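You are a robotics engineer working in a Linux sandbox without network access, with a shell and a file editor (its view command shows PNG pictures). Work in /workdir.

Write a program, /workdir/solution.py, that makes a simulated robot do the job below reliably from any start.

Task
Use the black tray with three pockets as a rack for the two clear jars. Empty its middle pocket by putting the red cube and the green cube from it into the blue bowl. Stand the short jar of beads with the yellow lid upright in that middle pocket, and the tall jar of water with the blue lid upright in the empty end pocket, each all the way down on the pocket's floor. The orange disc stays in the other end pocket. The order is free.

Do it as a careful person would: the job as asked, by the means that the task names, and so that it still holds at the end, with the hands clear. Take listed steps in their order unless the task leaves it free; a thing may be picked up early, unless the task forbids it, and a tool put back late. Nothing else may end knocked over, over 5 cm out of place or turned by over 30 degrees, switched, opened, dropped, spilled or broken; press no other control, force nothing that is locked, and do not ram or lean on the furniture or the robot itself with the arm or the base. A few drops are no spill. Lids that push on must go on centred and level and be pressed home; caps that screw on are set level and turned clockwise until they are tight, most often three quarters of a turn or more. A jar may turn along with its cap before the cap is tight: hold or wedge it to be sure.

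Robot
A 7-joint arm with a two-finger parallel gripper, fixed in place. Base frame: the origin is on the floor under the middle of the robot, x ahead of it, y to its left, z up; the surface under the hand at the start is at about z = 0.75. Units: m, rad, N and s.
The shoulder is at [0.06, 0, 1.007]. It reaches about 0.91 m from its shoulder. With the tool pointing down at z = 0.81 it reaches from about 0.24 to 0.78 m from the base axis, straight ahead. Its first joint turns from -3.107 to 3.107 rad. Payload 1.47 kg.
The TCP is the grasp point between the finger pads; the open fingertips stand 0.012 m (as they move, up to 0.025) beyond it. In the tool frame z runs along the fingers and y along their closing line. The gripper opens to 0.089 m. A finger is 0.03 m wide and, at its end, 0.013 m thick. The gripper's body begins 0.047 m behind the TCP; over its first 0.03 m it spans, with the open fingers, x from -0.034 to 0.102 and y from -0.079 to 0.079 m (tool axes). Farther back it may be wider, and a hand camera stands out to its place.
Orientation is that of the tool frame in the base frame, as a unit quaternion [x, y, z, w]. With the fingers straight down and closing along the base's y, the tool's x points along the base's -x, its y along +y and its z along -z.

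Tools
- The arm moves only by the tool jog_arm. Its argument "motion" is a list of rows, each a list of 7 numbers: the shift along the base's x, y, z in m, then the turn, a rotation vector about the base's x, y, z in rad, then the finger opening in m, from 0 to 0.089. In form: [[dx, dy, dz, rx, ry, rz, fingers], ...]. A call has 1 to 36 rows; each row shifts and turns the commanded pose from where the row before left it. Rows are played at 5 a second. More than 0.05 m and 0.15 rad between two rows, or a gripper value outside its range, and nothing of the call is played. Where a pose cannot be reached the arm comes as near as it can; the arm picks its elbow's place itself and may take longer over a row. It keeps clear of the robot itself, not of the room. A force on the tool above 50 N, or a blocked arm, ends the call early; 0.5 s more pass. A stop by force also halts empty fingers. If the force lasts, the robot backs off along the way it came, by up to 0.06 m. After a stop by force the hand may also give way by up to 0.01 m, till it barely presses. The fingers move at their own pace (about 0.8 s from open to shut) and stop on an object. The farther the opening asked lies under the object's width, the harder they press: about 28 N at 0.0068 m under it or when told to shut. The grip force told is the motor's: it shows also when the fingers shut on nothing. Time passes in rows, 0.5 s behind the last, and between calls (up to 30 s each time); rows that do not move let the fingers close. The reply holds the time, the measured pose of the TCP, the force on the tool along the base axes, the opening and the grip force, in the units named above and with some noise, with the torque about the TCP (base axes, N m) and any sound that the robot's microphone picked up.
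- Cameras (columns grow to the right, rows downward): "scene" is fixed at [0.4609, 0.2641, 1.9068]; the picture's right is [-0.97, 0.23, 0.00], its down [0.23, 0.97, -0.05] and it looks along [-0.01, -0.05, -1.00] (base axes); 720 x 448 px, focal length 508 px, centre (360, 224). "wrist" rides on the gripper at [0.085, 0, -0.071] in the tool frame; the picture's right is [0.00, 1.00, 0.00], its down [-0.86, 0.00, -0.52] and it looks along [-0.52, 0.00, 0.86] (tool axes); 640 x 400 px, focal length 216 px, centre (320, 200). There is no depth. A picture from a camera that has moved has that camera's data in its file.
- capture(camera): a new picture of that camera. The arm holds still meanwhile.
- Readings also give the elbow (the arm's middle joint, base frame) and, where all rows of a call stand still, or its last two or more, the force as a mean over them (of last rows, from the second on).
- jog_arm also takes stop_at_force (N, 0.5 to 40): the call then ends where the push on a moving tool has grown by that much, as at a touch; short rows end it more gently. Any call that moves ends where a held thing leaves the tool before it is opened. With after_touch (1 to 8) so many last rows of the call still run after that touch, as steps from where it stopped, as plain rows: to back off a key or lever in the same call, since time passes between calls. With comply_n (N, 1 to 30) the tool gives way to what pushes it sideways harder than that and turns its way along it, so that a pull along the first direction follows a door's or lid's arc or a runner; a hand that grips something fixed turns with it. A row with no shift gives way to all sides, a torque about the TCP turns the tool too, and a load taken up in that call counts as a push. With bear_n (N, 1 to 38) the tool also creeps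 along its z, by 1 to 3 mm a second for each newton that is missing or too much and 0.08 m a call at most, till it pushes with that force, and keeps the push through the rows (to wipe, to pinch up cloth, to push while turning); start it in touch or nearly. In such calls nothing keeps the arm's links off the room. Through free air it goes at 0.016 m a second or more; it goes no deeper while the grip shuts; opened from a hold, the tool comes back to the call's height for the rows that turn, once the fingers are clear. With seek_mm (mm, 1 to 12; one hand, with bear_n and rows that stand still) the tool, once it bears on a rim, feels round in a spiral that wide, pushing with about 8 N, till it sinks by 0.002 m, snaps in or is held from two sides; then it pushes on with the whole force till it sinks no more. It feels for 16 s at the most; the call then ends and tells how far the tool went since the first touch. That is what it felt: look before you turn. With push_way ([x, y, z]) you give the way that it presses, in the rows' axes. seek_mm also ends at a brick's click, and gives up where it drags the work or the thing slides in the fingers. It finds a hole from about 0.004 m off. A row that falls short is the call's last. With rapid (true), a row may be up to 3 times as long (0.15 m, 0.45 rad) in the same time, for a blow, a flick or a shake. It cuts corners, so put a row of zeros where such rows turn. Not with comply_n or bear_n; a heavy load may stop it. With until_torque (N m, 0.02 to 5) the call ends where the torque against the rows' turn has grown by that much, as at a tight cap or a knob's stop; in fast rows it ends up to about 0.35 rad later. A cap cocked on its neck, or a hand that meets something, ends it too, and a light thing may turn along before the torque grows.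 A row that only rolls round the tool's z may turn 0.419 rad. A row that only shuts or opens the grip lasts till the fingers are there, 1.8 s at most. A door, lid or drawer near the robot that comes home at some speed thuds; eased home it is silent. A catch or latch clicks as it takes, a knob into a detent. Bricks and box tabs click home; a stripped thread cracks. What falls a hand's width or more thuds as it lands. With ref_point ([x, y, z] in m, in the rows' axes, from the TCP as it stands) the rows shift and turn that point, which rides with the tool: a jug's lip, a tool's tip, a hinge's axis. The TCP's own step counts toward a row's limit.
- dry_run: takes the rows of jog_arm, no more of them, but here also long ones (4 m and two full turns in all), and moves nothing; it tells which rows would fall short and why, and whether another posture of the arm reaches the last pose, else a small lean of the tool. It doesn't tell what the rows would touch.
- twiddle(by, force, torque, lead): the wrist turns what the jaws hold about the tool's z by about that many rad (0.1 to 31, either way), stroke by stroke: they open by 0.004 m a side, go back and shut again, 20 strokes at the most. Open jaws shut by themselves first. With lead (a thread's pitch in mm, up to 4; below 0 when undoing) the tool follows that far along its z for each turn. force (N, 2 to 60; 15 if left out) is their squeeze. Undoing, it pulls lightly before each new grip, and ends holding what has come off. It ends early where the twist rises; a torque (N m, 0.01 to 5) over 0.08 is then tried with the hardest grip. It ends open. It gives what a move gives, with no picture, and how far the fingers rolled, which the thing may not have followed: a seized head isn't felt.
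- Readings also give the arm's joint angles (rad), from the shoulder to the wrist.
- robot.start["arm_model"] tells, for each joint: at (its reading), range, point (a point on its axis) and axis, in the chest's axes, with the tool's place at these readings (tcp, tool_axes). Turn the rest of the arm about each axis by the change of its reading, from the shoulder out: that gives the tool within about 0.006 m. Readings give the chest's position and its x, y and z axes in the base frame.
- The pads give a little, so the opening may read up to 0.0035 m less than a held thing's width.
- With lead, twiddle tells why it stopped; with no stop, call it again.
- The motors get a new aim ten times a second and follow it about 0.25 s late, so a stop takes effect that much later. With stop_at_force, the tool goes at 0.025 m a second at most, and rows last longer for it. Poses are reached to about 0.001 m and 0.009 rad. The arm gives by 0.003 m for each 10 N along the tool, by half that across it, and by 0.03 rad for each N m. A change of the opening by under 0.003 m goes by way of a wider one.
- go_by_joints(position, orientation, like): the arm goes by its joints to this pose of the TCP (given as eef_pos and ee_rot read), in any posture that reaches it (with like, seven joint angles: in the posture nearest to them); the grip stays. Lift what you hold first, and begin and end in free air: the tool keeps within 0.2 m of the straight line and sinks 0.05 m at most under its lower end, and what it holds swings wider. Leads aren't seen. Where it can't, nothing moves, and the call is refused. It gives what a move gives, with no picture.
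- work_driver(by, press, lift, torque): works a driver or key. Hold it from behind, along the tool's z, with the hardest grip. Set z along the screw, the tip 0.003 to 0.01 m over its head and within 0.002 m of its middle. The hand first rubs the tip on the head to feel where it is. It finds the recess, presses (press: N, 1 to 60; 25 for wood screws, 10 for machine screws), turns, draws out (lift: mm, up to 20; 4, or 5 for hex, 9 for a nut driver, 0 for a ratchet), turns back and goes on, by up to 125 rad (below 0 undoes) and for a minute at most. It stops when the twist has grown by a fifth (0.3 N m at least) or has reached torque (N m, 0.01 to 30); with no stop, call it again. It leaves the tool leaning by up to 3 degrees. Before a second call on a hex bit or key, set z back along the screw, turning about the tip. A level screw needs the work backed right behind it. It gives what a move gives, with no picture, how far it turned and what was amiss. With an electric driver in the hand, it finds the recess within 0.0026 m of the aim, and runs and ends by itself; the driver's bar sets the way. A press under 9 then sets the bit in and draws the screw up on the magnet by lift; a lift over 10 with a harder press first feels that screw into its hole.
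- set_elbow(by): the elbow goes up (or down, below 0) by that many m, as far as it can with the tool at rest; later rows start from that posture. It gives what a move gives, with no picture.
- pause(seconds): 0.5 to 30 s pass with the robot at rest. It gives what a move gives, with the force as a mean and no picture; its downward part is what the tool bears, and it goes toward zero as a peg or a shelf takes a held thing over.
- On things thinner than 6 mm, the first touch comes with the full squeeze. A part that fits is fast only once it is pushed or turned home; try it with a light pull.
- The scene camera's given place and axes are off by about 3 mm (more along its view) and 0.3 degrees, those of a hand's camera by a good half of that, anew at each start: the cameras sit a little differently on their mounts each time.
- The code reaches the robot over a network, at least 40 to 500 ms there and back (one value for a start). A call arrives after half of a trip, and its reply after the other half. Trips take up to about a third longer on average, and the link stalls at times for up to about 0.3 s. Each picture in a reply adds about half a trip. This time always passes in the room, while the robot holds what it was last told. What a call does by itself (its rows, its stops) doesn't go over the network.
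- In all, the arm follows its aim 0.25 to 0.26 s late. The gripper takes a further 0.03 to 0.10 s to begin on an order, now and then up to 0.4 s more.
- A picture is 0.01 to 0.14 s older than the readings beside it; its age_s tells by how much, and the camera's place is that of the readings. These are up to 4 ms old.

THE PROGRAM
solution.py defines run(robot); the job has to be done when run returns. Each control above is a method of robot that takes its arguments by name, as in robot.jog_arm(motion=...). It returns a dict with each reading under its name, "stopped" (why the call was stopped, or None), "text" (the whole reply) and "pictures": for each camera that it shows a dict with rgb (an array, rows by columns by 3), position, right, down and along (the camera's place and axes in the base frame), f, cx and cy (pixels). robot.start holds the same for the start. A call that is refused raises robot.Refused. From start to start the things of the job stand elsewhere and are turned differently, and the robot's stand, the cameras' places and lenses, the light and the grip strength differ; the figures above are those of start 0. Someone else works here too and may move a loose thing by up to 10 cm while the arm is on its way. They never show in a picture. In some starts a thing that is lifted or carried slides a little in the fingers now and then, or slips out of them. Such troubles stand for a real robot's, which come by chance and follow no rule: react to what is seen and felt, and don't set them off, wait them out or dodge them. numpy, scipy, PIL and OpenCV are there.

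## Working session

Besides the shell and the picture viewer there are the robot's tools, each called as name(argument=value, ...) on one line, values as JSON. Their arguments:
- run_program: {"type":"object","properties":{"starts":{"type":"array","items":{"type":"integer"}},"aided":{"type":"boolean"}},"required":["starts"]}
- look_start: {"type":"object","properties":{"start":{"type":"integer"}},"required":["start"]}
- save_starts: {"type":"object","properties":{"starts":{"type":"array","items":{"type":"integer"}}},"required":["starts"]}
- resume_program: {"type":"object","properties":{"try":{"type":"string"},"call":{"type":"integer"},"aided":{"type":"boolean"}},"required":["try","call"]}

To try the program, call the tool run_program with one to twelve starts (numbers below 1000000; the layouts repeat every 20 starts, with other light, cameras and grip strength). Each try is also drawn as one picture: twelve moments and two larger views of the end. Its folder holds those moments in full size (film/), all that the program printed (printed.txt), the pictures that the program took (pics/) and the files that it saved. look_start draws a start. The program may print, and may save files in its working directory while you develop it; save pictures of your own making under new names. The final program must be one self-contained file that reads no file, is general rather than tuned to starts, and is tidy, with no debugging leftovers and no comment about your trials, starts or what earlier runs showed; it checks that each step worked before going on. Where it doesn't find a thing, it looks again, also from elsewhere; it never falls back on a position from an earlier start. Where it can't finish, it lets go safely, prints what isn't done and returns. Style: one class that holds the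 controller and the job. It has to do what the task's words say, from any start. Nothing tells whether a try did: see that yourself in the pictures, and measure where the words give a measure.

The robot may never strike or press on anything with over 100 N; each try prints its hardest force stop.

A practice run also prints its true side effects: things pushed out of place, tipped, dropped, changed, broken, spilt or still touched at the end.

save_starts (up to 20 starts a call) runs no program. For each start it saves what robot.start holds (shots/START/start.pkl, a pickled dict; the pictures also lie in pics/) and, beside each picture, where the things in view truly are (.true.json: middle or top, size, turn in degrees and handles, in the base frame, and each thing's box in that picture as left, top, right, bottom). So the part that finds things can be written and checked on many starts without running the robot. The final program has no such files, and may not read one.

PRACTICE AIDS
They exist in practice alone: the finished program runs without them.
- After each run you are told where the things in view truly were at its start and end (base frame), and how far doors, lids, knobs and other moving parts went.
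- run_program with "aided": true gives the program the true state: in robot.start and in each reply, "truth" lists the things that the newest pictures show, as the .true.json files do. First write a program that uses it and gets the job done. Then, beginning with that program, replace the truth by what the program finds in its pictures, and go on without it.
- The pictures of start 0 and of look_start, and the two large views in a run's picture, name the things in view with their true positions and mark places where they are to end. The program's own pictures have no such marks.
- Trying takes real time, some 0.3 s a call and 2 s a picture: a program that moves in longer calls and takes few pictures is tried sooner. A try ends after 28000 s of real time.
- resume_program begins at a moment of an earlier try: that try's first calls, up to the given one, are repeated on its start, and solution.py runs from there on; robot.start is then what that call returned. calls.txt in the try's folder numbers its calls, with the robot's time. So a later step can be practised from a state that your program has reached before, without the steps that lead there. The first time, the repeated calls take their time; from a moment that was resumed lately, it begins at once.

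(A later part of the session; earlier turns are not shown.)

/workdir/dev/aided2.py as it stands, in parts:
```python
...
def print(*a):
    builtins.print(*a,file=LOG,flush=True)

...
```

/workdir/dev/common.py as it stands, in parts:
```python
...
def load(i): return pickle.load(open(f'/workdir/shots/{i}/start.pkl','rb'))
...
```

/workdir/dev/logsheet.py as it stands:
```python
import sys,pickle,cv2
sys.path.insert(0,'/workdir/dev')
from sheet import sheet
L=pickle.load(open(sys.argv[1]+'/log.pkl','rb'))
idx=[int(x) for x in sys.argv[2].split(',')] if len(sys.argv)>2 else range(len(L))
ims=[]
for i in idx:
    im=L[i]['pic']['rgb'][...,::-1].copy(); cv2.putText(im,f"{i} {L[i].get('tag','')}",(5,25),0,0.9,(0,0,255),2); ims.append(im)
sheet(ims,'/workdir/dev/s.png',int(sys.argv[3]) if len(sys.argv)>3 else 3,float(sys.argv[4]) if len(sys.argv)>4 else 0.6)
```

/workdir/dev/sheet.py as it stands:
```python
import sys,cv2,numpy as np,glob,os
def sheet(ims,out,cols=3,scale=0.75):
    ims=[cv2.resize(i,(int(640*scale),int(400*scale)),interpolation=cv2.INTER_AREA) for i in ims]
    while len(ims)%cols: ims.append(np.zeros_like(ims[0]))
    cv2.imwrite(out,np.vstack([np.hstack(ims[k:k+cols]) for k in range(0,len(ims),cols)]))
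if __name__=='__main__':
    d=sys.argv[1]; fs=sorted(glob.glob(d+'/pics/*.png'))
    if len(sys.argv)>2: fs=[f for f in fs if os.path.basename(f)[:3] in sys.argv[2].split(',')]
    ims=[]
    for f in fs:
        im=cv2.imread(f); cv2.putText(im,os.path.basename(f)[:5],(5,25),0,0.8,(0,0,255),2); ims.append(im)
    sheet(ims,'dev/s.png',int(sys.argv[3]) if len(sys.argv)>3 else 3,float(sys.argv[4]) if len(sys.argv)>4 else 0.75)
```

run_program(starts=[80,81,82,83,84,85,86,87,88,89,90,91], aided=true)

```text
start 80: the program ran to its end; ended at 227 s after 115 calls; force stops 0; side effects: none; picture: runs/014_start80/film.png
truly, at the start (base frame, m): wooden cube middle [0.525, 0.242, 0.766], turned -45.0 degrees; sample bowl middle [0.502, 0.488, 0.773], turned 0.0 degrees; wooden cube middle [0.493, 0.211, 0.766], turned -45.0 degrees; bead jar middle [0.25, 0.419, 0.796], turned 10.0 degrees; sorting tray middle compartment top [0.509, 0.226, 0.753], turned -45.0 degrees; water jar middle [0.821, 0.0, 0.824], turned -59.0 degrees; sorting tray right compartment top [0.561, 0.174, 0.753], turned -45.0 degrees; disc piece middle [0.457, 0.279, 0.756], turned -45.0 degrees; black sorting tray middle [0.509, 0.226, 0.766], turned -45.0 degrees; bead jar lid middle [0.25, 0.419, 0.839], turned 10.0 degrees
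truly, at the end (base frame, m): wooden cube middle [0.512, 0.499, 0.769], turned -43.0 degrees; sample bowl middle [0.502, 0.488, 0.773], turned 0.0 degrees; wooden cube middle [0.496, 0.478, 0.769], turned -42.0 degrees; bead jar middle [0.509, 0.226, 0.8], turned -11.0 degrees; water jar middle [0.559, 0.173, 0.828], turned -15.0 degrees; bead jar lid middle [0.509, 0.226, 0.843], turned -11.0 degrees; water jar lid middle [0.559, 0.173, 0.898], turned -15.0 degrees; cleaning cloth middle [0.402, 0.602, 0.763]; sponge middle [0.636, 0.396, 0.766]; disc piece middle [0.457, 0.279, 0.756], turned -45.0 degrees; spray bottle trigger middle [0.476, 0.839, 0.975], turned to -0.0 degrees (shut 0.0, open 20.0); black sorting tray middle [0.509, 0.226, 0.766], turned -45.0 degrees; trainer mains plug middle [0.747, 0.314, 0.795], turned -45.0 degrees; spray bottle middle [0.502, 0.813, 0.885], turned -45.0 degrees
truly, parts that move: left latch lever turns from 0 (shut) to 110 (open) degrees: -0 at the start, -0 to -0 on the way, -0 at the end; carrying handle turns from 0 (shut) to 90 (open) degrees: -0 at the start, -0 to -0 on the way, -0 at the end; left latch loop turns from 0 (shut) to 170 (open) degrees: 0 at the start, 0 to 0 on the way, 0 at the end; spray bottle trigger turns from 0 (shut) to 20 (open) degrees: -0 at the start, -0 to -0 on the way, -0 at the end
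Done: both cubes are in the bowl and both jars stand in their pockets.

start 81: the program ran to its end; ended at 177 s after 116 calls; force stops 0; side effects: none; picture: runs/014_start81/film.png
truly, at the start (base frame, m): wooden cube middle [0.312, 0.383, 0.766], turned -45.0 degrees; sample bowl middle [0.472, 0.685, 0.773], turned 140.0 degrees; wooden cube middle [0.281, 0.352, 0.766], turned -45.0 degrees; bead jar middle [0.122, 0.443, 0.796], turned 105.0 degrees; sorting tray middle compartment top [0.297, 0.368, 0.753], turned -45.0 degrees; water jar middle [0.617, 0.096, 0.824], turned 117.0 degrees; sorting tray right compartment top [0.349, 0.315, 0.753], turned -45.0 degrees; water jar lid middle [0.617, 0.096, 0.894], turned 117.0 degrees; left latch lever middle [0.775, 0.103, 0.822], turned to -0.0 degrees (shut 0.0, open 110.0); left latch loop middle [0.775, 0.104, 0.809], turned to 0.0 degrees (shut 0.0, open 170.0)
truly, at the end (base frame, m): wooden cube middle [0.481, 0.699, 0.769], turned -31.0 degrees; sample bowl middle [0.473, 0.686, 0.773], turned 139.0 degrees; wooden cube middle [0.462, 0.675, 0.772], turned -27.0 degrees; bead jar middle [0.297, 0.367, 0.8], turned 64.0 degrees; sorting tray middle compartment top [0.297, 0.368, 0.753], turned -45.0 degrees; water jar middle [0.346, 0.313, 0.828], turned 153.0 degrees; sorting tray right compartment top [0.349, 0.315, 0.753], turned -45.0 degrees; sponge middle [0.424, 0.538, 0.766]; trainer mains plug middle [0.534, 0.456, 0.795], turned -45.0 degrees; water jar lid middle [0.346, 0.313, 0.898], turned 153.0 degrees; bead jar lid middle [0.297, 0.367, 0.843], turned 64.0 degrees; spray bottle middle [0.29, 0.955, 0.885], turned -45.0 degrees; middle right parts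 cabinet drawer middle [0.655, 0.956, 0.871], slid to 0.0 (shut 0.0, open 0.125); cleaning cloth middle [0.189, 0.743, 0.763]
truly, parts that move: left latch lever turns from 0 (shut) to 110 (open) degrees: -0 at the start, -0 to -0 on the way, -0 at the end; left latch loop turns from 0 (shut) to 170 (open) degrees: 0 at the start, 0 to 0 on the way, 0 at the end; carrying handle turns from 0 (shut) to 90 (open) degrees: -0 at the start, -0 to -0 on the way, -0 at the end; middle right parts cabinet drawer slides from 0 (shut) to 125 (open) mm: 0 at the start, 0 to 0 on the way, 0 at the end; bottom right parts cabinet drawer slides from 0 (shut) to 125 (open) mm: 0 at the start, 0 to 0 on the way, 0 at the end; plant leaves turns from -30 (shut) to 30 (open) degrees: -1 at the start, -1 to -1 on the way, -1 at the end; middle middle parts cabinet drawer slides from 0 (shut) to 125 (open) mm: 0 at the start, 0 to 0 on the way, 0 at the end; bottom middle parts cabinet drawer slides from 0 (shut) to 125 (open) mm: 0 at the start, 0 to 0 on the way, 0 at the end
Done: both cubes are in the bowl and both jars stand in their pockets.

start 82: the program ran to its end; ended at 446 s after 302 calls; force stops 0; side effects: none; picture: runs/014_start82/film.png
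truly, at the start (base frame, m): wooden cube middle [0.277, -0.489, 0.766], turned -135.0 degrees; sample bowl middle [0.61, -0.663, 0.773], turned 11.0 degrees; wooden cube middle [0.246, -0.458, 0.766], turned -135.0 degrees; bead jar middle [0.497, -0.173, 0.796], turned -175.0 degrees; sorting tray middle compartment top [0.262, -0.474, 0.753], turned -135.0 degrees; water jar middle [0.052, -0.713, 0.824], turned 121.0 degrees; sorting tray right compartment top [0.209, -0.526, 0.753], turned -135.0 degrees; bead jar lid middle [0.497, -0.173, 0.839], turned -175.0 degrees; cleaning cloth middle [0.637, -0.366, 0.763]; disc piece middle [0.314, -0.422, 0.756], turned -135.0 degrees
truly, at the end (base frame, m): wooden cube middle [0.601, -0.653, 0.769], turned -147.0 degrees; sample bowl middle [0.61, -0.663, 0.773], turned 11.0 degrees; wooden cube middle [0.616, -0.673, 0.769], turned -146.0 degrees; bead jar middle [0.26, -0.473, 0.8], turned 162.0 degrees; sorting tray middle compartment top [0.262, -0.474, 0.753], turned -135.0 degrees; water jar middle [0.16, -0.668, 0.781], turned 108.0 degrees; sorting tray right compartment top [0.209, -0.526, 0.753], turned -135.0 degrees; sponge middle [0.431, -0.601, 0.766]; trainer mains plug middle [0.349, -0.711, 0.795], turned -135.0 degrees; bead jar lid middle [0.26, -0.473, 0.843], turned 162.0 degrees; spray bottle middle [0.849, -0.467, 0.885], turned -135.0 degrees; top right parts cabinet drawer middle [0.85, -0.832, 0.958], slid to 0.0 (shut 0.0, open 0.125); cleaning cloth middle [0.637, -0.366, 0.763]; top middle parts cabinet drawer middle [0.936, -0.745, 0.958], slid to 0.0 (shut 0.0, open 0.125); middle right parts cabinet drawer middle [0.85, -0.832, 0.871], slid to 0.0 (shut 0.0, open 0.125);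 disc piece middle [0.314, -0.422, 0.756], turned -135.0 degrees
truly, parts that move: left latch lever turns from 0 (shut) to 110 (open) degrees: -0 at the start, -0 to -0 on the way, -0 at the end; left latch loop turns from 0 (shut) to 170 (open) degrees: 0 at the start, 0 to 0 on the way, 0 at the end; top right parts cabinet drawer slides from 0 (shut) to 125 (open) mm: 0 at the start, 0 to 0 on the way, 0 at the end; middle right parts cabinet drawer slides from 0 (shut) to 125 (open) mm: 0 at the start, 0 to 0 on the way, 0 at the end; top middle parts cabinet drawer slides from 0 (shut) to 125 (open) mm: 0 at the start, 0 to 0 on the way, 0 at the end; bottom right parts cabinet drawer slides from 0 (shut) to 125 (open) mm: 0 at the start, 0 to 0 on the way, 0 at the end; middle middle parts cabinet drawer slides from 0 (shut) to 125 (open) mm: 0 at the start, 0 to 0 on the way, 0 at the end; bottom middle parts cabinet drawer slides from 0 (shut) to 125 (open) mm: 0 at the start, 0 to 0 on the way, 0 at the end
Trouble: the water jar slipped out.
Trouble: the water jar is not seen between the fingers.
Trouble: the water jar is not seen between the fingers.
Trouble: the fingers did not shut on the water jar.
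Trouble: the fingers did not shut on the water jar.
Trouble: the fingers did not shut on the water jar.
Trouble: the fingers did not shut on the water jar.
Trouble: the fingers did not shut on the water jar.
Trouble: the fingers did not shut on the water jar.
Trouble: the fingers did not shut on the water jar.
Trouble: the fingers did not shut on the water jar.
Trouble: the fingers did not shut on the water jar.
Not done: the water jar is not in its pocket.

start 83: the program ran to its end; ended at 172 s after 117 calls; force stops 0; side effects: none; picture: runs/014_start83/film.png
truly, at the start (base frame, m): wooden cube middle [0.56, 0.207, 0.766], turned -45.0 degrees; sample bowl middle [0.71, 0.501, 0.773], turned 54.0 degrees; wooden cube middle [0.529, 0.176, 0.766], turned -45.0 degrees; bead jar middle [0.29, 0.408, 0.796], turned -117.0 degrees; sorting tray middle compartment top [0.544, 0.191, 0.753], turned -45.0 degrees; water jar middle [0.73, 0.104, 0.824], turned 109.0 degrees; sorting tray right compartment top [0.596, 0.139, 0.753], turned -45.0 degrees; bead jar lid middle [0.29, 0.408, 0.839], turned -117.0 degrees; cleaning cloth middle [0.437, 0.566, 0.763]; disc piece middle [0.493, 0.244, 0.756], turned -45.0 degrees
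truly, at the end (base frame, m): wooden cube middle [0.723, 0.509, 0.769], turned -56.0 degrees; sample bowl middle [0.71, 0.501, 0.773], turned 54.0 degrees; wooden cube middle [0.699, 0.496, 0.769], turned -47.0 degrees; bead jar middle [0.543, 0.189, 0.8], turned -133.0 degrees; sorting tray middle compartment top [0.544, 0.191, 0.753], turned -45.0 degrees; water jar middle [0.597, 0.138, 0.828], turned 146.0 degrees; sponge middle [0.672, 0.361, 0.766]; trainer mains plug middle [0.782, 0.279, 0.795], turned -45.0 degrees; water jar lid middle [0.597, 0.138, 0.898], turned 146.0 degrees; bead jar lid middle [0.543, 0.189, 0.843], turned -133.0 degrees; spray bottle trigger middle [0.511, 0.804, 0.975], turned to -0.0 degrees (shut 0.0, open 20.0); cleaning cloth middle [0.437, 0.566, 0.763]; spray bottle middle [0.537, 0.778, 0.885], turned -45.0 degrees; disc piece middle [0.493, 0.244, 0.756], turned -45.0 degrees; black sorting tray middle [0.544, 0.191, 0.766], turned -45.0 degrees; middle right parts cabinet drawer middle [0.902, 0.779, 0.871], slid to 0.0 (shut 0.0, open 0.125)
truly, parts that move: left latch lever turns from 0 (shut) to 110 (open) degrees: -0 at the start, -0 to -0 on the way, -0 at the end; left latch loop turns from 0 (shut) to 170 (open) degrees: 0 at the start, 0 to 0 on the way, 0 at the end; spray bottle trigger turns from 0 (shut) to 20 (open) degrees: -0 at the start, -0 to -0 on the way, -0 at the end; bottom right parts cabinet drawer slides from 0 (shut) to 125 (open) mm: 0 at the start, 0 to 0 on the way, 0 at the end; middle right parts cabinet drawer slides from 0 (shut) to 125 (open) mm: 0 at the start, 0 to 0 on the way, 0 at the end
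Done: both cubes are in the bowl and both jars stand in their pockets.

start 84: the program ran to its end; ended at 221 s after 116 calls; force stops 0; side effects: none; picture: runs/014_start84/film.png
truly, at the start (base frame, m): wooden cube middle [0.56, 0.277, 0.766], turned -45.0 degrees; sample bowl middle [0.594, 0.673, 0.773], turned -104.0 degrees; wooden cube middle [0.529, 0.246, 0.766], turned -45.0 degrees; bead jar middle [0.204, 0.552, 0.796], turned 34.0 degrees; sorting tray middle compartment top [0.544, 0.262, 0.753], turned -45.0 degrees; water jar middle [0.881, 0.006, 0.824], turned 75.0 degrees; sorting tray right compartment top [0.596, 0.209, 0.753], turned -45.0 degrees; black sorting tray middle [0.544, 0.262, 0.766], turned -45.0 degrees; disc piece middle [0.493, 0.314, 0.756], turned -45.0 degrees
truly, at the end (base frame, m): wooden cube middle [0.597, 0.683, 0.769], turned -38.0 degrees; sample bowl middle [0.594, 0.673, 0.773], turned -104.0 degrees; wooden cube middle [0.588, 0.653, 0.773], turned -39.0 degrees; bead jar middle [0.544, 0.262, 0.8], turned 3.0 degrees; water jar middle [0.594, 0.207, 0.828], turned 119.0 degrees; spray bottle trigger middle [0.511, 0.875, 0.975], turned to -0.0 degrees (shut 0.0, open 20.0); cleaning cloth middle [0.437, 0.637, 0.763]; spray bottle middle [0.537, 0.849, 0.885], turned -45.0 degrees; sponge middle [0.672, 0.432, 0.766]; bead jar lid middle [0.544, 0.262, 0.843], turned 3.0 degrees; disc piece middle [0.493, 0.314, 0.756], turned -45.0 degrees; water jar lid middle [0.594, 0.207, 0.898], turned 119.0 degrees; trainer mains plug middle [0.782, 0.35, 0.795], turned -45.0 degrees
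truly, parts that move: left latch lever turns from 0 (shut) to 110 (open) degrees: -0 at the start, -0 to -0 on the way, -0 at the end; carrying handle turns from 0 (shut) to 90 (open) degrees: -0 at the start, -0 to -0 on the way, -0 at the end; ribbon cable turns from -70 (shut) to 70 (open) degrees: 0 at the start, 0 to 0 on the way, 0 at the end; left latch loop turns from 0 (shut) to 170 (open) degrees: 0 at the start, 0 to 0 on the way, 0 at the end; top right parts cabinet drawer slides from 0 (shut) to 125 (open) mm: 0 at the start, 0 to 0 on the way, 0 at the end; middle right parts cabinet drawer slides from 0 (shut) to 125 (open) mm: 0 at the start, 0 to 0 on the way, 0 at the end; bottom middle parts cabinet drawer slides from 0 (shut) to 125 (open) mm: 0 at the start, 0 to 0 on the way, 0 at the end; bottom right parts cabinet drawer slides from 0 (shut) to 125 (open) mm: 0 at the start, 0 to 0 on the way, 0 at the end
Done: both cubes are in the bowl and both jars stand in their pockets.

start 85: the program ran to its end; ended at 208 s after 132 calls; force stops 0; side effects: none; picture: runs/014_start85/film.png
truly, at the start (base frame, m): wooden cube middle [0.489, 0.277, 0.766], turned -45.0 degrees; sample bowl middle [0.522, 0.605, 0.773], turned -151.0 degrees; wooden cube middle [0.458, 0.246, 0.766], turned -45.0 degrees; bead jar middle [0.24, 0.366, 0.796], turned 175.0 degrees; sorting tray middle compartment top [0.474, 0.262, 0.753], turned -45.0 degrees; water jar middle [0.676, -0.083, 0.824], turned -97.0 degrees; sorting tray right compartment top [0.525, 0.209, 0.753], turned -45.0 degrees; bead jar lid middle [0.24, 0.366, 0.839], turned 175.0 degrees; cleaning cloth middle [0.366, 0.637, 0.763]; disc piece middle [0.422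, 0.314, 0.756], turned -45.0 degrees; black sorting tray middle [0.474, 0.262, 0.766], turned -45.0 degrees
truly, at the end (base frame, m): wooden cube middle [0.531, 0.619, 0.769], turned -34.0 degrees; sample bowl middle [0.522, 0.605, 0.773], turned -151.0 degrees; wooden cube middle [0.513, 0.593, 0.769], turned -41.0 degrees; bead jar middle [0.471, 0.261, 0.8], turned 150.0 degrees; sorting tray middle compartment top [0.473, 0.262, 0.753], turned -45.0 degrees; water jar middle [0.525, 0.208, 0.828], turned -44.0 degrees; spray bottle trigger middle [0.44, 0.875, 0.975], turned to -0.0 degrees (shut 0.0, open 20.0); cleaning cloth middle [0.366, 0.637, 0.763]; sponge middle [0.601, 0.432, 0.766]; spray bottle middle [0.466, 0.849, 0.885], turned -45.0 degrees; bead jar lid middle [0.471, 0.261, 0.843], turned 150.0 degrees; water jar lid middle [0.525, 0.208, 0.898], turned -44.0 degrees; trainer mains plug middle [0.711, 0.35, 0.795], turned -45.0 degrees; disc piece middle [0.422, 0.315, 0.756], turned -45.0 degrees
truly, parts that move: left latch loop turns from 0 (shut) to 170 (open) degrees: 0 at the start, 0 to 0 on the way, 0 at the end; top middle parts cabinet drawer slides from 0 (shut) to 125 (open) mm: 0 at the start, 0 to 0 on the way, 0 at the end; middle middle parts cabinet drawer slides from 0 (shut) to 125 (open) mm: 0 at the start, 0 to 0 on the way, 0 at the end; bottom middle parts cabinet drawer slides from 0 (shut) to 125 (open) mm: 0 at the start, 0 to 0 on the way, 0 at the end; spray bottle trigger turns from 0 (shut) to 20 (open) degrees: -0 at the start, -0 to -0 on the way, -0 at the end
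Trouble: the bead jar slipped out.
Done: both cubes are in the bowl and both jars stand in their pockets.

start 86: the program ran to its end; ended at 185 s after 117 calls; force stops 0; side effects: none; picture: runs/014_start86/film.png
truly, at the start (base frame, m): wooden cube middle [0.525, 0.171, 0.766], turned -45.0 degrees; sample bowl middle [0.713, 0.45, 0.773], turned 37.0 degrees; wooden cube middle [0.493, 0.14, 0.766], turned -45.0 degrees; bead jar middle [0.352, 0.161, 0.796], turned -95.0 degrees; sorting tray middle compartment top [0.509, 0.156, 0.753], turned -45.0 degrees; water jar middle [0.749, -0.21, 0.824], turned -17.0 degrees; sorting tray right compartment top [0.561, 0.103, 0.753], turned -45.0 degrees; bead jar lid middle [0.352, 0.161, 0.839], turned -95.0 degrees; black sorting tray middle [0.509, 0.156, 0.766], turned -45.0 degrees; disc piece middle [0.457, 0.208, 0.756], turned -45.0 degrees; sponge middle [0.636, 0.326, 0.766]; trainer mains plug middle [0.747, 0.244, 0.795], turned -45.0 degrees
truly, at the end (base frame, m): wooden cube middle [0.725, 0.459, 0.769], turned -56.0 degrees; sample bowl middle [0.713, 0.45, 0.773], turned 37.0 degrees; wooden cube middle [0.699, 0.443, 0.769], turned -57.0 degrees; bead jar middle [0.509, 0.156, 0.8], turned -79.0 degrees; water jar middle [0.56, 0.101, 0.828], turned 44.0 degrees; sorting tray right compartment top [0.561, 0.103, 0.753], turned -45.0 degrees; sponge middle [0.636, 0.326, 0.766]; trainer mains plug middle [0.747, 0.244, 0.795], turned -45.0 degrees; top right parts cabinet drawer middle [0.867, 0.744, 0.958], slid to 0.0 (shut 0.0, open 0.125); water jar lid middle [0.56, 0.101, 0.898], turned 44.0 degrees; bead jar lid middle [0.509, 0.156, 0.843], turned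 -79.0 degrees; middle right parts cabinet drawer middle [0.867, 0.744, 0.871], slid to 0.0 (shut 0.0, open 0.125); spray bottle middle [0.502, 0.743, 0.885], turned -45.0 degrees; top middle parts cabinet drawer middle [0.78, 0.83, 0.958], slid to 0.0 (shut 0.0, open 0.125); cleaning cloth middle [0.402, 0.531, 0.763]; plant leaves middle [1.059, 0.433, 0.844], turned to -1.0 degrees (shut -30.0, open 30.0)
truly, parts that move: left latch lever turns from 0 (shut) to 110 (open) degrees: -0 at the start, -0 to -0 on the way, -0 at the end; carrying handle turns from 0 (shut) to 90 (open) degrees: -0 at the start, -0 to -0 on the way, -0 at the end; left latch loop turns from 0 (shut) to 170 (open) degrees: 0 at the start, 0 to 0 on the way, 0 at the end; middle right parts cabinet drawer slides from 0 (shut) to 125 (open) mm: 0 at the start, 0 to 0 on the way, 0 at the end; plant leaves turns from -30 (shut) to 30 (open) degrees: -1 at the start, -1 to -1 on the way, -1 at the end; bottom right parts cabinet drawer slides from 0 (shut) to 125 (open) mm: 0 at the start, 0 to 0 on the way, 0 at the end; plant leaves turns from -30 (shut) to 30 (open) degrees: -1 at the start, -1 to 0.3 on the way, 0.3 at the end; top right parts cabinet drawer slides from 0 (shut) to 125 (open) mm: 0 at the start, 0 to 0 on the way, 0 at the end
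Done: both cubes are in the bowl and both jars stand in their pockets.

start 87: the program ran to its end; ended at 203 s after 116 calls; force stops 0; side effects: none; picture: runs/014_start87/film.png
truly, at the start (base frame, m): wooden cube middle [0.489, 0.207, 0.766], turned -45.0 degrees; sample bowl middle [0.554, 0.552, 0.773], turned 133.0 degrees; wooden cube middle [0.458, 0.176, 0.766], turned -45.0 degrees; bead jar middle [0.176, 0.393, 0.796], turned -40.0 degrees; sorting tray middle compartment top [0.474, 0.191, 0.753], turned -45.0 degrees; water jar middle [0.757, -0.132, 0.824], turned 126.0 degrees; sorting tray right compartment top [0.526, 0.139, 0.753], turned -45.0 degrees; bead jar lid middle [0.176, 0.393, 0.839], turned -40.0 degrees; disc piece middle [0.422, 0.244, 0.756], turned -45.0 degrees; black sorting tray middle [0.474, 0.191, 0.766], turned -45.0 degrees
truly, at the end (base frame, m): wooden cube middle [0.563, 0.563, 0.769], turned -44.0 degrees; sample bowl middle [0.554, 0.552, 0.773], turned 133.0 degrees; wooden cube middle [0.546, 0.542, 0.769], turned -45.0 degrees; bead jar middle [0.473, 0.19, 0.8], turned -68.0 degrees; sorting tray middle compartment top [0.474, 0.191, 0.753], turned -45.0 degrees; water jar middle [0.523, 0.137, 0.828], turned -179.0 degrees; sorting tray right compartment top [0.526, 0.139, 0.753], turned -45.0 degrees; spray bottle trigger middle [0.44, 0.804, 0.975], turned to -0.0 degrees (shut 0.0, open 20.0); spray bottle middle [0.466, 0.778, 0.885], turned -45.0 degrees; cleaning cloth middle [0.366, 0.566, 0.763]; sponge middle [0.601, 0.361, 0.766]; trainer mains plug middle [0.711, 0.279, 0.795], turned -45.0 degrees; bead jar lid middle [0.473, 0.19, 0.843], turned -68.0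 degrees; water jar lid middle [0.523, 0.137, 0.898], turned -179.0 degrees; middle right parts cabinet drawer middle [0.832, 0.779, 0.871], slid to 0.0 (shut 0.0, open 0.125); disc piece middle [0.422, 0.244, 0.756], turned -45.0 degrees
truly, parts that move: left latch lever turns from 0 (shut) to 110 (open) degrees: -0 at the start, -0 to -0 on the way, -0 at the end; left latch loop turns from 0 (shut) to 170 (open) degrees: 0 at the start, 0 to 0 on the way, 0 at the end; carrying handle turns from 0 (shut) to 90 (open) degrees: -0 at the start, -0 to -0 on the way, -0 at the end; top left parts cabinet drawer slides from 0 (shut) to 125 (open) mm: 0 at the start, 0 to 0 on the way, 0 at the end; middle left parts cabinet drawer slides from 0 (shut) to 125 (open) mm: 0 at the start, 0 to 0 on the way, 0 at the end; bottom left parts cabinet drawer slides from 0 (shut) to 125 (open) mm: 0 at the start, 0 to 0 on the way, 0 at the end; bottom right parts cabinet drawer slides from 0 (shut) to 125 (open) mm: 0 at the start, 0 to 0 on the way, 0 at the end; spray bottle trigger turns from 0 (shut) to 20 (open) degrees: -0 at the start, -0 to -0 on the way, -0 at the end
Done: both cubes are in the bowl and both jars stand in their pockets.

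start 88: the program ran to its end; ended at 194 s after 126 calls; force stops 0; side effects: none; picture: runs/014_start88/film.png
truly, at the start (base frame, m): wooden cube middle [0.595, 0.242, 0.766], turned -45.0 degrees; sample bowl middle [0.543, 0.544, 0.775], turned -2.0 degrees; wooden cube middle [0.564, 0.211, 0.766], turned -45.0 degrees; bead jar middle [0.324, 0.365, 0.796], turned -22.0 degrees; sorting tray middle compartment top [0.58, 0.227, 0.753], turned -45.0 degrees; water jar middle [0.873, 0.096, 0.824], turned 33.0 degrees; sorting tray right compartment top [0.632, 0.174, 0.753], turned -45.0 degrees; black sorting tray middle [0.58, 0.227, 0.766], turned -45.0 degrees; disc piece middle [0.528, 0.279, 0.756], turned -45.0 degrees
truly, at the end (base frame, m): wooden cube middle [0.549, 0.562, 0.773], turned -41.0 degrees; sample bowl middle [0.535, 0.551, 0.775], turned -2.0 degrees; wooden cube middle [0.539, 0.535, 0.775], turned 58.0 degrees; bead jar middle [0.58, 0.229, 0.8], turned -30.0 degrees; water jar middle [0.632, 0.176, 0.828], turned 66.0 degrees; sorting tray right compartment top [0.632, 0.174, 0.753], turned -45.0 degrees; cleaning cloth middle [0.469, 0.604, 0.763]; spray bottle trigger middle [0.547, 0.839, 0.975], turned to -0.0 degrees (shut 0.0, open 20.0); spray bottle middle [0.572, 0.813, 0.885], turned -45.0 degrees; bead jar lid middle [0.58, 0.229, 0.843], turned -30.0 degrees; sponge middle [0.707, 0.396, 0.766]; disc piece middle [0.528, 0.279, 0.756], turned -45.0 degrees; water jar lid middle [0.632, 0.176, 0.898], turned 66.0 degrees; black sorting tray middle [0.58, 0.227, 0.766], turned -45.0 degrees
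truly, parts that move: left latch lever turns from 0 (shut) to 110 (open) degrees: -0 at the start, -0 to -0 on the way, -0 at the end; left latch loop turns from 0 (shut) to 170 (open) degrees: 0 at the start, 0 to 0 on the way, 0 at the end; ribbon cable turns from -70 (shut) to 70 (open) degrees: 0 at the start, 0 to 0 on the way, 0 at the end; spray bottle trigger turns from 0 (shut) to 20 (open) degrees: -0 at the start, -0 to -0 on the way, -0 at the end
Trouble: the hand met something on its way to the green cube.
Done: both cubes are in the bowl and both jars stand in their pockets.

start 89: the program ran to its end; ended at 195 s after 119 calls; force stops 0; side effects: none; picture: runs/014_start89/film.png
truly, at the start (base frame, m): wooden cube middle [0.525, 0.171, 0.766], turned -45.0 degrees; sample bowl middle [0.452, 0.41, 0.773], turned 68.0 degrees; wooden cube middle [0.493, 0.14, 0.766], turned -45.0 degrees; bead jar middle [0.54, 0.269, 0.796], turned 21.0 degrees; sorting tray middle compartment top [0.509, 0.156, 0.753], turned -45.0 degrees; water jar middle [0.746, 0.081, 0.824], turned 102.0 degrees; sorting tray right compartment top [0.561, 0.103, 0.753], turned -45.0 degrees; bead jar lid middle [0.54, 0.269, 0.839], turned 21.0 degrees; disc piece middle [0.457, 0.208, 0.756], turned -45.0 degrees; cleaning cloth middle [0.402, 0.531, 0.763]; black sorting tray middle [0.509, 0.156, 0.766], turned -45.0 degrees; sponge middle [0.636, 0.325, 0.766]; trainer mains plug middle [0.747, 0.243, 0.795], turned -45.0 degrees; spray bottle trigger middle [0.476, 0.768, 0.975], turned to -0.0 degrees (shut 0.0, open 20.0); water jar lid middle [0.746, 0.081, 0.894], turned 102.0 degrees
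truly, at the end (base frame, m): wooden cube middle [0.464, 0.413, 0.77], turned -42.0 degrees; sample bowl middle [0.453, 0.41, 0.773], turned 67.0 degrees; wooden cube middle [0.437, 0.399, 0.773], turned -50.0 degrees; bead jar middle [0.507, 0.154, 0.8], turned 36.0 degrees; water jar middle [0.558, 0.102, 0.828], turned 140.0 degrees; sorting tray right compartment top [0.561, 0.103, 0.753], turned -45.0 degrees; bead jar lid middle [0.507, 0.154, 0.843], turned 36.0 degrees; cleaning cloth middle [0.402, 0.531, 0.763]; water jar lid middle [0.558, 0.102, 0.898], turned 140.0 degrees; disc piece middle [0.457, 0.208, 0.756], turned -45.0 degrees; sponge middle [0.636, 0.325, 0.766]; spray bottle trigger middle [0.476, 0.768, 0.975], turned to -0.0 degrees (shut 0.0, open 20.0); black sorting tray middle [0.509, 0.155, 0.766], turned -45.0 degrees; spray bottle middle [0.502, 0.742, 0.885], turned -45.0 degrees; trainer mains plug middle [0.747, 0.243, 0.795], turned -45.0 degrees
truly, parts that move: spray bottle trigger turns from 0 (shut) to 20 (open) degrees: -0 at the start, -0 to -0 on the way, -0 at the end; left latch lever turns from 0 (shut) to 110 (open) degrees: -0 at the start, -0 to -0 on the way, -0 at the end; left latch loop turns from 0 (shut) to 170 (open) degrees: 0 at the start, 0 to 0 on the way, 0 at the end
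Done: both cubes are in the bowl and both jars stand in their pockets.

start 90: the program ran to its end; ended at 272 s after 153 calls; force stops 0; side effects: none; picture: runs/014_start90/film.png
truly, at the start (base frame, m): wooden cube middle [0.489, 0.277, 0.766], turned -45.0 degrees; sample bowl middle [0.352, 0.64, 0.774], turned -127.0 degrees; wooden cube middle [0.458, 0.246, 0.766], turned -45.0 degrees; bead jar middle [0.132, 0.561, 0.796], turned 138.0 degrees; sorting tray middle compartment top [0.474, 0.262, 0.753], turned -45.0 degrees; water jar middle [0.607, 0.013, 0.824], turned 120.0 degrees; sorting tray right compartment top [0.525, 0.209, 0.753], turned -45.0 degrees; bead jar lid middle [0.132, 0.561, 0.839], turned 138.0 degrees; disc piece middle [0.422, 0.314, 0.756], turned -45.0 degrees; cleaning cloth middle [0.37, 0.637, 0.763]; black sorting tray middle [0.474, 0.262, 0.766], turned -45.0 degrees
truly, at the end (base frame, m): wooden cube middle [0.356, 0.642, 0.78], turned -19.0 degrees; sample bowl middle [0.355, 0.639, 0.773], turned -127.0 degrees; wooden cube middle [0.339, 0.617, 0.78], turned -22.0 degrees; bead jar middle [0.473, 0.261, 0.8], turned 96.0 degrees; water jar middle [0.525, 0.209, 0.828], turned 162.0 degrees; cleaning cloth middle [0.372, 0.636, 0.762]; spray bottle middle [0.466, 0.849, 0.885], turned -45.0 degrees; bead jar lid middle [0.473, 0.261, 0.843], turned 96.0 degrees; disc piece middle [0.422, 0.314, 0.756], turned -45.0 degrees; sponge middle [0.601, 0.432, 0.766]
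Trouble: the hand met something over the bowl.
Trouble: the water jar slipped out.
Done: both cubes are in the bowl and both jars stand in their pockets.

start 91: the program ran to its end; ended at 174 s after 117 calls; force stops 0; side effects: none; picture: runs/014_start91/film.png
truly, at the start (base frame, m): wooden cube middle [0.454, 0.242, 0.766], turned -45.0 degrees; sample bowl middle [0.457, 0.625, 0.773], turned -135.0 degrees; wooden cube middle [0.423, 0.211, 0.766], turned -45.0 degrees; bead jar middle [0.233, 0.46, 0.796], turned 72.0 degrees; sorting tray middle compartment top [0.438, 0.226, 0.753], turned -45.0 degrees; water jar middle [0.593, 0.006, 0.824], turned -98.0 degrees; sorting tray right compartment top [0.49, 0.174, 0.753], turned -45.0 degrees; water jar lid middle [0.593, 0.006, 0.894], turned -98.0 degrees; black sorting tray middle [0.438, 0.226, 0.766], turned -45.0 degrees; disc piece middle [0.386, 0.279, 0.756], turned -45.0 degrees; trainer mains plug middle [0.676, 0.314, 0.795], turned -45.0 degrees; sponge middle [0.566, 0.396, 0.766]
truly, at the end (base frame, m): wooden cube middle [0.465, 0.636, 0.769], turned -40.0 degrees; sample bowl middle [0.457, 0.625, 0.773], turned -135.0 degrees; wooden cube middle [0.451, 0.615, 0.769], turned -38.0 degrees; bead jar middle [0.439, 0.226, 0.8], turned 48.0 degrees; sorting tray middle compartment top [0.438, 0.226, 0.753], turned -45.0 degrees; water jar middle [0.489, 0.173, 0.828], turned -55.0 degrees; spray bottle trigger middle [0.405, 0.839, 0.975], turned to -0.0 degrees (shut 0.0, open 20.0); spray bottle middle [0.431, 0.813, 0.885], turned -45.0 degrees; cleaning cloth middle [0.331, 0.602, 0.763]; sponge middle [0.566, 0.396, 0.766]; bead jar lid middle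 [0.439, 0.226, 0.843], turned 48.0 degrees
truly, parts that move: bottom middle parts cabinet drawer slides from 0 (shut) to 125 (open) mm: 0 at the start, 0 to 0 on the way, 0 at the end; bottom right parts cabinet drawer slides from 0 (shut) to 125 (open) mm: 0 at the start, 0 to 0 on the way, 0 at the end; spray bottle trigger turns from 0 (shut) to 20 (open) degrees: -0 at the start, -0 to -0 on the way, -0 at the end
Done: both cubes are in the bowl and both jars stand in their pockets.
```

```bash
cd /workdir && python3 dev/sum.py 014 | cut -c1-170 | grep -v "did not shut on the water" | head -60; grep -n "slipped" runs/014_start82/log.txt; awk '/ATTEMPT water/{c++} c>=1 && c<=2' runs/014_start82/log.txt | sed 's/ j \[[^]]*\]//' | cut -c1-200 | sed -n 12,48p; for r in 85 90; do grep -B3 "slipped" runs/014_start$r/log.txt | sed 's/ j \[[^]]*\]//' | cut -c1-200; done
```

```text
== 014_start80 ['calib True [ 0.9  0.9  2.4  0.3  0.9 -0.7] 0.7513'] 099985
== 014_start81 ['calib True [-0.8  0.9  0.6  0.5 -1.9  2.3] 0.7514'] 142503
== 014_start82 ['calib True [ 0.9  0.2  2.7  2.3 10.   4. ] 0.7512'] 986354
   154 98 move<travel<rack_jar 13 t 152.5 [0.1338, -0.6184, 0.9348] j [-0.8, 0.6, -0.8, 1.6, 0.6, 1.1, -0.6] F [0.3, 0.5, 0.2] g 0.0002 stopped in row 8: the held thing l
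   155 TROUBLE the water jar slipped out
   159   MOVED water jar [ 0.108  0.045 -0.043] to [0.16, -0.668, 0.781] tilt 90 tcp [ 0.248 -0.438  0.952] held None
   166    miss! water jar
   169 107 PIC 30 wrist guesses<locate<attempt
   170 108 PIC 31 scene guesses<locate<attempt
   172 110 PIC 32 wrist guesses<locate<attempt
   173 111 PIC 33 scene guesses<locate<attempt
   175 113 PIC 34 wrist guesses<locate<attempt
   176 114 PIC 35 scene guesses<locate<attempt
   178 116 PIC 36 wrist guesses<locate<attempt
   179 117 PIC 37 scene guesses<locate<attempt
   183    see! water jar [ 0.6008 -0.5663  0.7918  0.    ] 0.76 err [440.8 101.7]
   186    see! water jar [ 0.6035 -0.6107  0.802   0.    ] 0.88 err [443.5  57.3]
   189    see! water jar [ 0.6057 -0.6332  0.8038  0.    ] 0.9 err [445.7  34.8]
   194    see! water jar [ 0.6111 -0.6515  0.8094  0.    ] 0.91 err [451.1  16.5]
   199    see! water jar [ 0.6113 -0.6589  0.8129  0.    ] 0.91 err [451.3   9.1]
   205 TROUBLE the water jar is not seen between the fingers
   216    see! water jar [ 0.6021 -0.6508  0.805   0.    ] 0.9 err [442.1  17.2]
   221    see! water jar [ 0.6077 -0.6633  0.8108  0.    ] 0.9 err [447.7   4.7]
   226    see! water jar [ 0.6069 -0.6619  0.814   0.    ] 0.91 err [446.9   6.1]
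   232 TROUBLE the water jar is not seen between the fingers
   243    see! water jar [ 0.5994 -0.654   0.8045  0.    ] 0.9 err [439.4  14. ]
   248    see! water jar [ 0.605  -0.6596  0.81    0.    ] 0.9 err [445.    8.4]
   273    see! water jar [ 0.5992 -0.6534  0.8038  0.    ] 0.91 err [439.2  14.6]
   278    see! water jar [ 0.6074 -0.6636  0.8089  0.    ] 0.91 err [447.4   4.4]
   283    see! water jar [ 0.6066 -0.6624  0.8133  0.    ] 0.9 err [446.6   5.6]
   301    see! water jar [ 0.6014 -0.6545  0.8041  0.    ] 0.91 err [441.4  13.5]
   305    see! water jar [ 0.6057 -0.66    0.8102  0.    ] 0.91 err [445.7   8. ]
   322    see! water jar [ 0.5996 -0.6526  0.8031  0.    ] 0.9 err [439.6  15.4]
   327    see! water jar [ 0.6071 -0.6632  0.8094  0.    ] 0.9 err [447.1   4.8]
   333    see! water jar [ 0.6071 -0.6613  0.8134  0.    ] 0.91 err [447.1   6.7]
   351    see! water jar [ 0.6005 -0.6525  0.8052  0.    ] 0.9 err [440.5  15.5]
   356    see! water jar [ 0.6088 -0.6626  0.8115  0.    ] 0.91 err [448.8   5.4]
   361    see! water jar [ 0.6067 -0.6616  0.8148  0.    ] 0.9 err [446.7   6.4]
   385    see! water jar [ 0.5995 -0.6543  0.8043  0.    ] 0.9 err [439.5  13.7]
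   390    see! water jar [ 0.6044 -0.6603  0.8102  0.    ] 0.9 err [444.4   7.7]
   408    see! water jar [ 0.5988 -0.6526  0.8042  0.    ] 0.9 err [438.8  15.4]
   413    see! water jar [ 0.6074 -0.663   0.8095  0.    ] 0.91 err [447.4   5. ]
   420    see! water jar [ 0.6067 -0.6619  0.8137  0.    ] 0.91 err [446.7   6.1]
   439    see! water jar [ 0.5998 -0.6541  0.805   0.    ] 0.9 err [439.8  13.9]
   444    see! water jar [ 0.6048 -0.6604  0.8108  0.    ] 0.91 err [444.8   7.6]
   461    see! water jar [ 0.5978 -0.6519  0.8045  0.    ] 0.9 err [437.8  16.1]
   466    see! water jar [ 0.6066 -0.6632  0.8095  0.    ] 0.9 err [446.6   4.8]
   472    see! water jar [ 0.6063 -0.662   0.8132  0.    ] 0.9 err [446.3   6. ]
== 014_start83 ['calib True [ 1.8 -1.1 -0.4 -0.5 -2.1  1.2] 0.7509'] 474239
== 014_start84 ['calib True [ 0.7 -1.   0.7 -0.2  0.6 -3.7] 0.7509'] 664916
== 014_start85 ['calib True [ 0.9  0.4 -0.7  1.  -1.4  4.1] 0.751'] 599645
   120 TROUBLE the bead jar slipped out
== 014_start86 ['calib True [-0.3  1.1 -1.1 -0.3 -1.  -0.8] 0.7512'] 209584
== 014_start87 ['calib True [-2.2  0.5  3.2 -0.2 -4.1 -0.6] 0.7506'] 930625
== 014_start88 ['calib True [ 0.1 -0.  -1.2 -0.2  1.8  1. ] 0.7512'] 565246
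   81 TROUBLE the hand met something on its way to the green cube
   85   MOVED wooden cube [0.029 0.008 0.   ] to [0.593, 0.219, 0.766] tilt 0 tcp [0.53  0.198 0.948] held None
   114   MOVED sample bowl [-0.005  0.005  0.   ] to [0.535, 0.551, 0.775] tilt 4 tcp [0.505 0.512 0.953] held None
== 014_start89 ['calib True [-0.  -0.3  2.8  0.4  0.5  0.8] 0.751'] 235384
== 014_start90 ['calib True [ 0.6 -0.9  2.1 -0.6 -2.8 -2.8] 0.7509'] 702791
156:TROUBLE the water jar slipped out
91 PIC 26 wrist observe<approach<pick
   see! water jar [ 0.0506 -0.7144  0.7512  0.    ] 0.98 err [-1.4 -1.4]
   plan {'score': 0.0029, 'room': 0.1238, 'pose': [0.0506, -0.7144, 0.8712, -1.5841, 0.14], 'gap': 0.089}
92 move<travel<approach 1 t 143.4 [0.0503, -0.7146, 0.9262] F [0.5, -0.8, 0.7] g 0.0888  
93 shift<lower<pick 2 t 146.2 [0.0506, -0.7133, 0.8701] F [-0.7, -0.1, -0.8] g 0.0888  
94 PIC 27 wrist straddles<pick<rack_jar
95 set_fingers<grasp<pick 1 t 148.1 [0.0515, -0.7134, 0.8702] F [0.3, -0.1, 0.9] g 0.0616  
96 shift<rise<rack_jar 4 t 149.5 [0.0509, -0.7141, 0.9299] F [0.3, 0.1, -2.8] g 0.0616  
   plan {'score': 0.0027, 'room': 0.0035, 'pose': [0.2091, -0.5256, 0.8747, -0.7859, 0.1387], 'gap': 0.0696}
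97 shift<rise<travel 1 t 150.3 [0.0508, -0.7141, 0.9346] F [0.3, 0.0, -3.9] g 0.0616  
98 move<travel<rack_jar 13 t 152.5 [0.1338, -0.6184, 0.9348] F [0.3, 0.5, 0.2] g 0.0002 stopped in row 8: the held thing left the tool; the commande [('heard', 'thud')]
TROUBLE the water jar slipped out
ATTEMPT water jar
99 shift<rise<travel 1 t 153.3 [0.1306, -0.6196, 0.9508] F [0.3, 0.3, 0.4] g 0.0002  
100 move<travel<locate 8 t 155.5 [0.2477, -0.4385, 0.9519] F [-0.1, 0.0, -0.1] g 0.0888  
  MOVED water jar [ 0.108  0.045 -0.043] to [0.16, -0.668, 0.781] tilt 90 tcp [ 0.248 -0.438  0.952] held None
101 PIC 28 wrist observe<locate<attempt
   see! tray [ 0.2615 -0.4734  0.7512  3.9271] 0.99 err [-0.5  0.6]
   see bead jar [ 0.2591 -0.4742  0.7547  0.    ] 0.97 err [-0.9 -1.2]
102 shift<rise<travel 1 t 156.8 [0.2472, -0.4402, 0.9794] F [0.7, 0.5, 0.6] g 0.0888  
103 move<travel<locate 7 t 158.7 [0.131, -0.5824, 0.9823] F [-0.3, -1.1, -0.6] g 0.0888  
104 PIC 29 wrist observe<locate<attempt
   miss! water jar
105 shift<rise<travel 4 t 160.3 [0.1309, -0.5817, 1.0822] F [1.2, 0.1, 1.3] g 0.0888  
106 move<travel<guesses 7 t 162.3 [0.2402, -0.4256, 1.0823] F [-0.1, -0.2, 1.0] g 0.0888  
107 PIC 30 wrist guesses<locate<attempt
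108 PIC 31 scene guesses<locate<attempt
109 move<travel<guesses 9 t 165.3 [0.4517, -0.2501, 1.08] F [-0.4, 0.6, 0.1] g 0.0888  
110 PIC 32 wrist guesses<locate<attempt
111 PIC 33 scene guesses<locate<attempt
112 move<travel<guesses 18 t 170.2 [-0.0316, -0.4565, 1.082] F [-0.9, 0.4, 0.2] g 0.0888  
113 PIC 34 wrist guesses<locate<attempt
114 PIC 35 scene guesses<locate<attempt
115 move<travel<guesses 23 t 176.1 [0.5225, -0.0302, 1.0802] F [0.3, -0.9, -0.4] g 0.0888  
116 PIC 36 wrist guesses<locate<attempt
117 PIC 37 scene guesses<locate<attempt
118 move<travel<locate 14 t 180.1 [0.5673, -0.4442, 1.0817] F [-0.4, 0.7, 0.0] g 0.0888  
75 shift<rise<rack_jar 4 t 128.8 [0.2406, 0.3657, 0.8737] F [-0.2, -0.5, 0.0] g 0.0538  
   plan {'score': 0.0029, 'room': 0.0152, 'pose': [0.4727, 0.2623, 0.8175, 0.7869, 0.0023], 'gap': 0.0671}
76 shift<rise<travel 1 t 129.9 [0.2406, 0.3654, 0.8744] F [-0.1, 0.0, -0.5] g 0.0 stopped in row 1: the held thing left the tool; the commande 
TROUBLE the bead jar slipped out
117 PIC 30 wrist straddles<pick<rack_jar
118 set_fingers<grasp<pick 1 t 217.7 [0.6078, 0.0145, 0.87] F [-0.2, -2.0, -0.1] g 0.0618  
119 shift<rise<rack_jar 4 t 220.0 [0.6088, 0.0132, 0.9305] F [-0.7, -0.9, -0.4] g 0.0001 stopped in row 4: the held thing left the tool; the commande 
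TROUBLE the water jar slipped out
```

View /workdir/runs/014_start82/film.png

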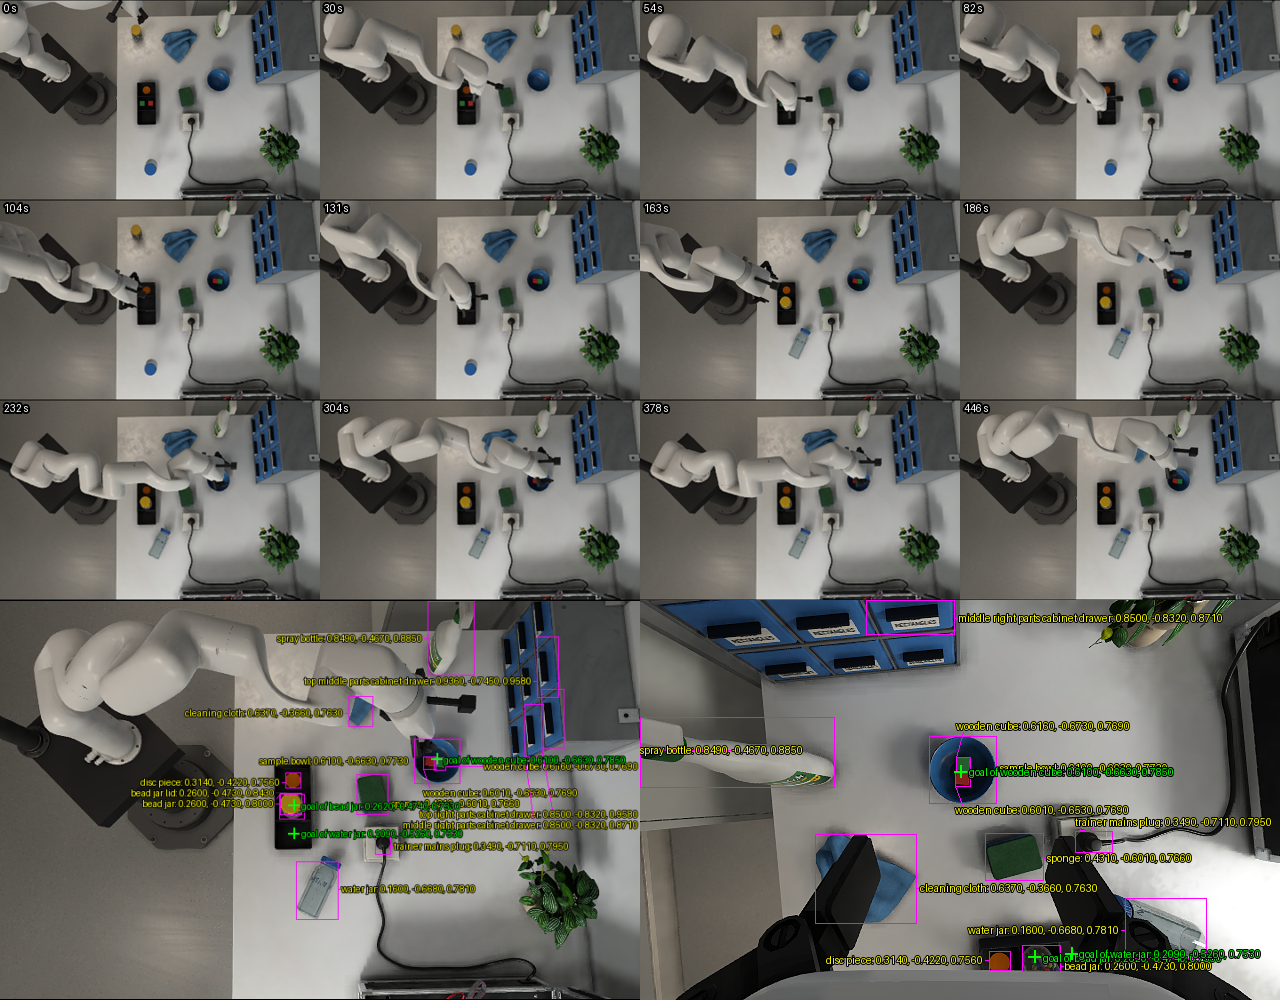

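```bash
cd /workdir
python3 dev/logsheet.py 014_start82 28,29,30,31 2 1.0; python3 - <<'EOF'
import pickle
L=pickle.load(open('/workdir/runs/014_start82/log.pkl','rb'))
print([t for t in L[29]['truth'] if 'water' in t['name']])
EOF
grep -n "plant" runs/014_start86/log.txt | head -3; python3 - <<'EOF'
import pickle
L=pickle.load(open('/workdir/runs/014_start86/log.pkl','rb'))
for k,l in enumerate(L):
    P=[(t['centre'],t.get('value',t.get('turned_to')),) for t in l['truth'] if 'plant' in t['name']]
    if P: print(k,l['tag'][:30],l['pose'].round(2),[ {a:b for a,b in t.items() if a not in('box',)} for t in l['truth'] if 'plant' in t['name']][:1] if k in (len(L)-1,) else P)
EOF
```

```text
[{'name': 'water jar', 'centre': [0.16, -0.668, 0.781], 'size': [0.062, 0.062, 0.148], 'yaw': 108.0, 'tilt': 90, 'foot_top_z': [0.741, 0.821]}, {'name': 'water jar lid', 'centre': [0.226, -0.646, 0.781], 'size': [0.053, 0.052, 0.015], 'yaw': 108.0, 'tilt': 90, 'foot_top_z': [0.747, 0.815]}]
9 25 observe<locate<traced [0.68 0.43 0.95 0.61 0.54] [([1.059, 0.433, 0.844], None)]
12 36 observe<face_bowl<bowl_cube [0.69 0.43 0.85 0.61 0.42] [([1.059, 0.433, 0.844], None)]
13 44 observe<locate<attempt [0.69 0.44 0.95 0.6  0.55] [([1.059, 0.433, 0.844], None)]
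16 55 observe<face_bowl<bowl_cube [0.68 0.43 0.85 0.61 0.43] [([1.059, 0.433, 0.844], None)]
17 62 observe<locate<attempt [0.67 0.42 0.95 0.61 0.54] [([1.059, 0.433, 0.844], None)]Traceback (most recent call last):
  File "/workdir/dev/logsheet.py", line 4, in <module>
    L=pickle.load(open(sys.argv[1]+'/log.pkl','rb'))
                  ~~~~^^^^^^^^^^^^^^^^^^^^^^^^^^^^^
FileNotFoundError: [Errno 2] No such file or directory: '014_start82/log.pkl'
```

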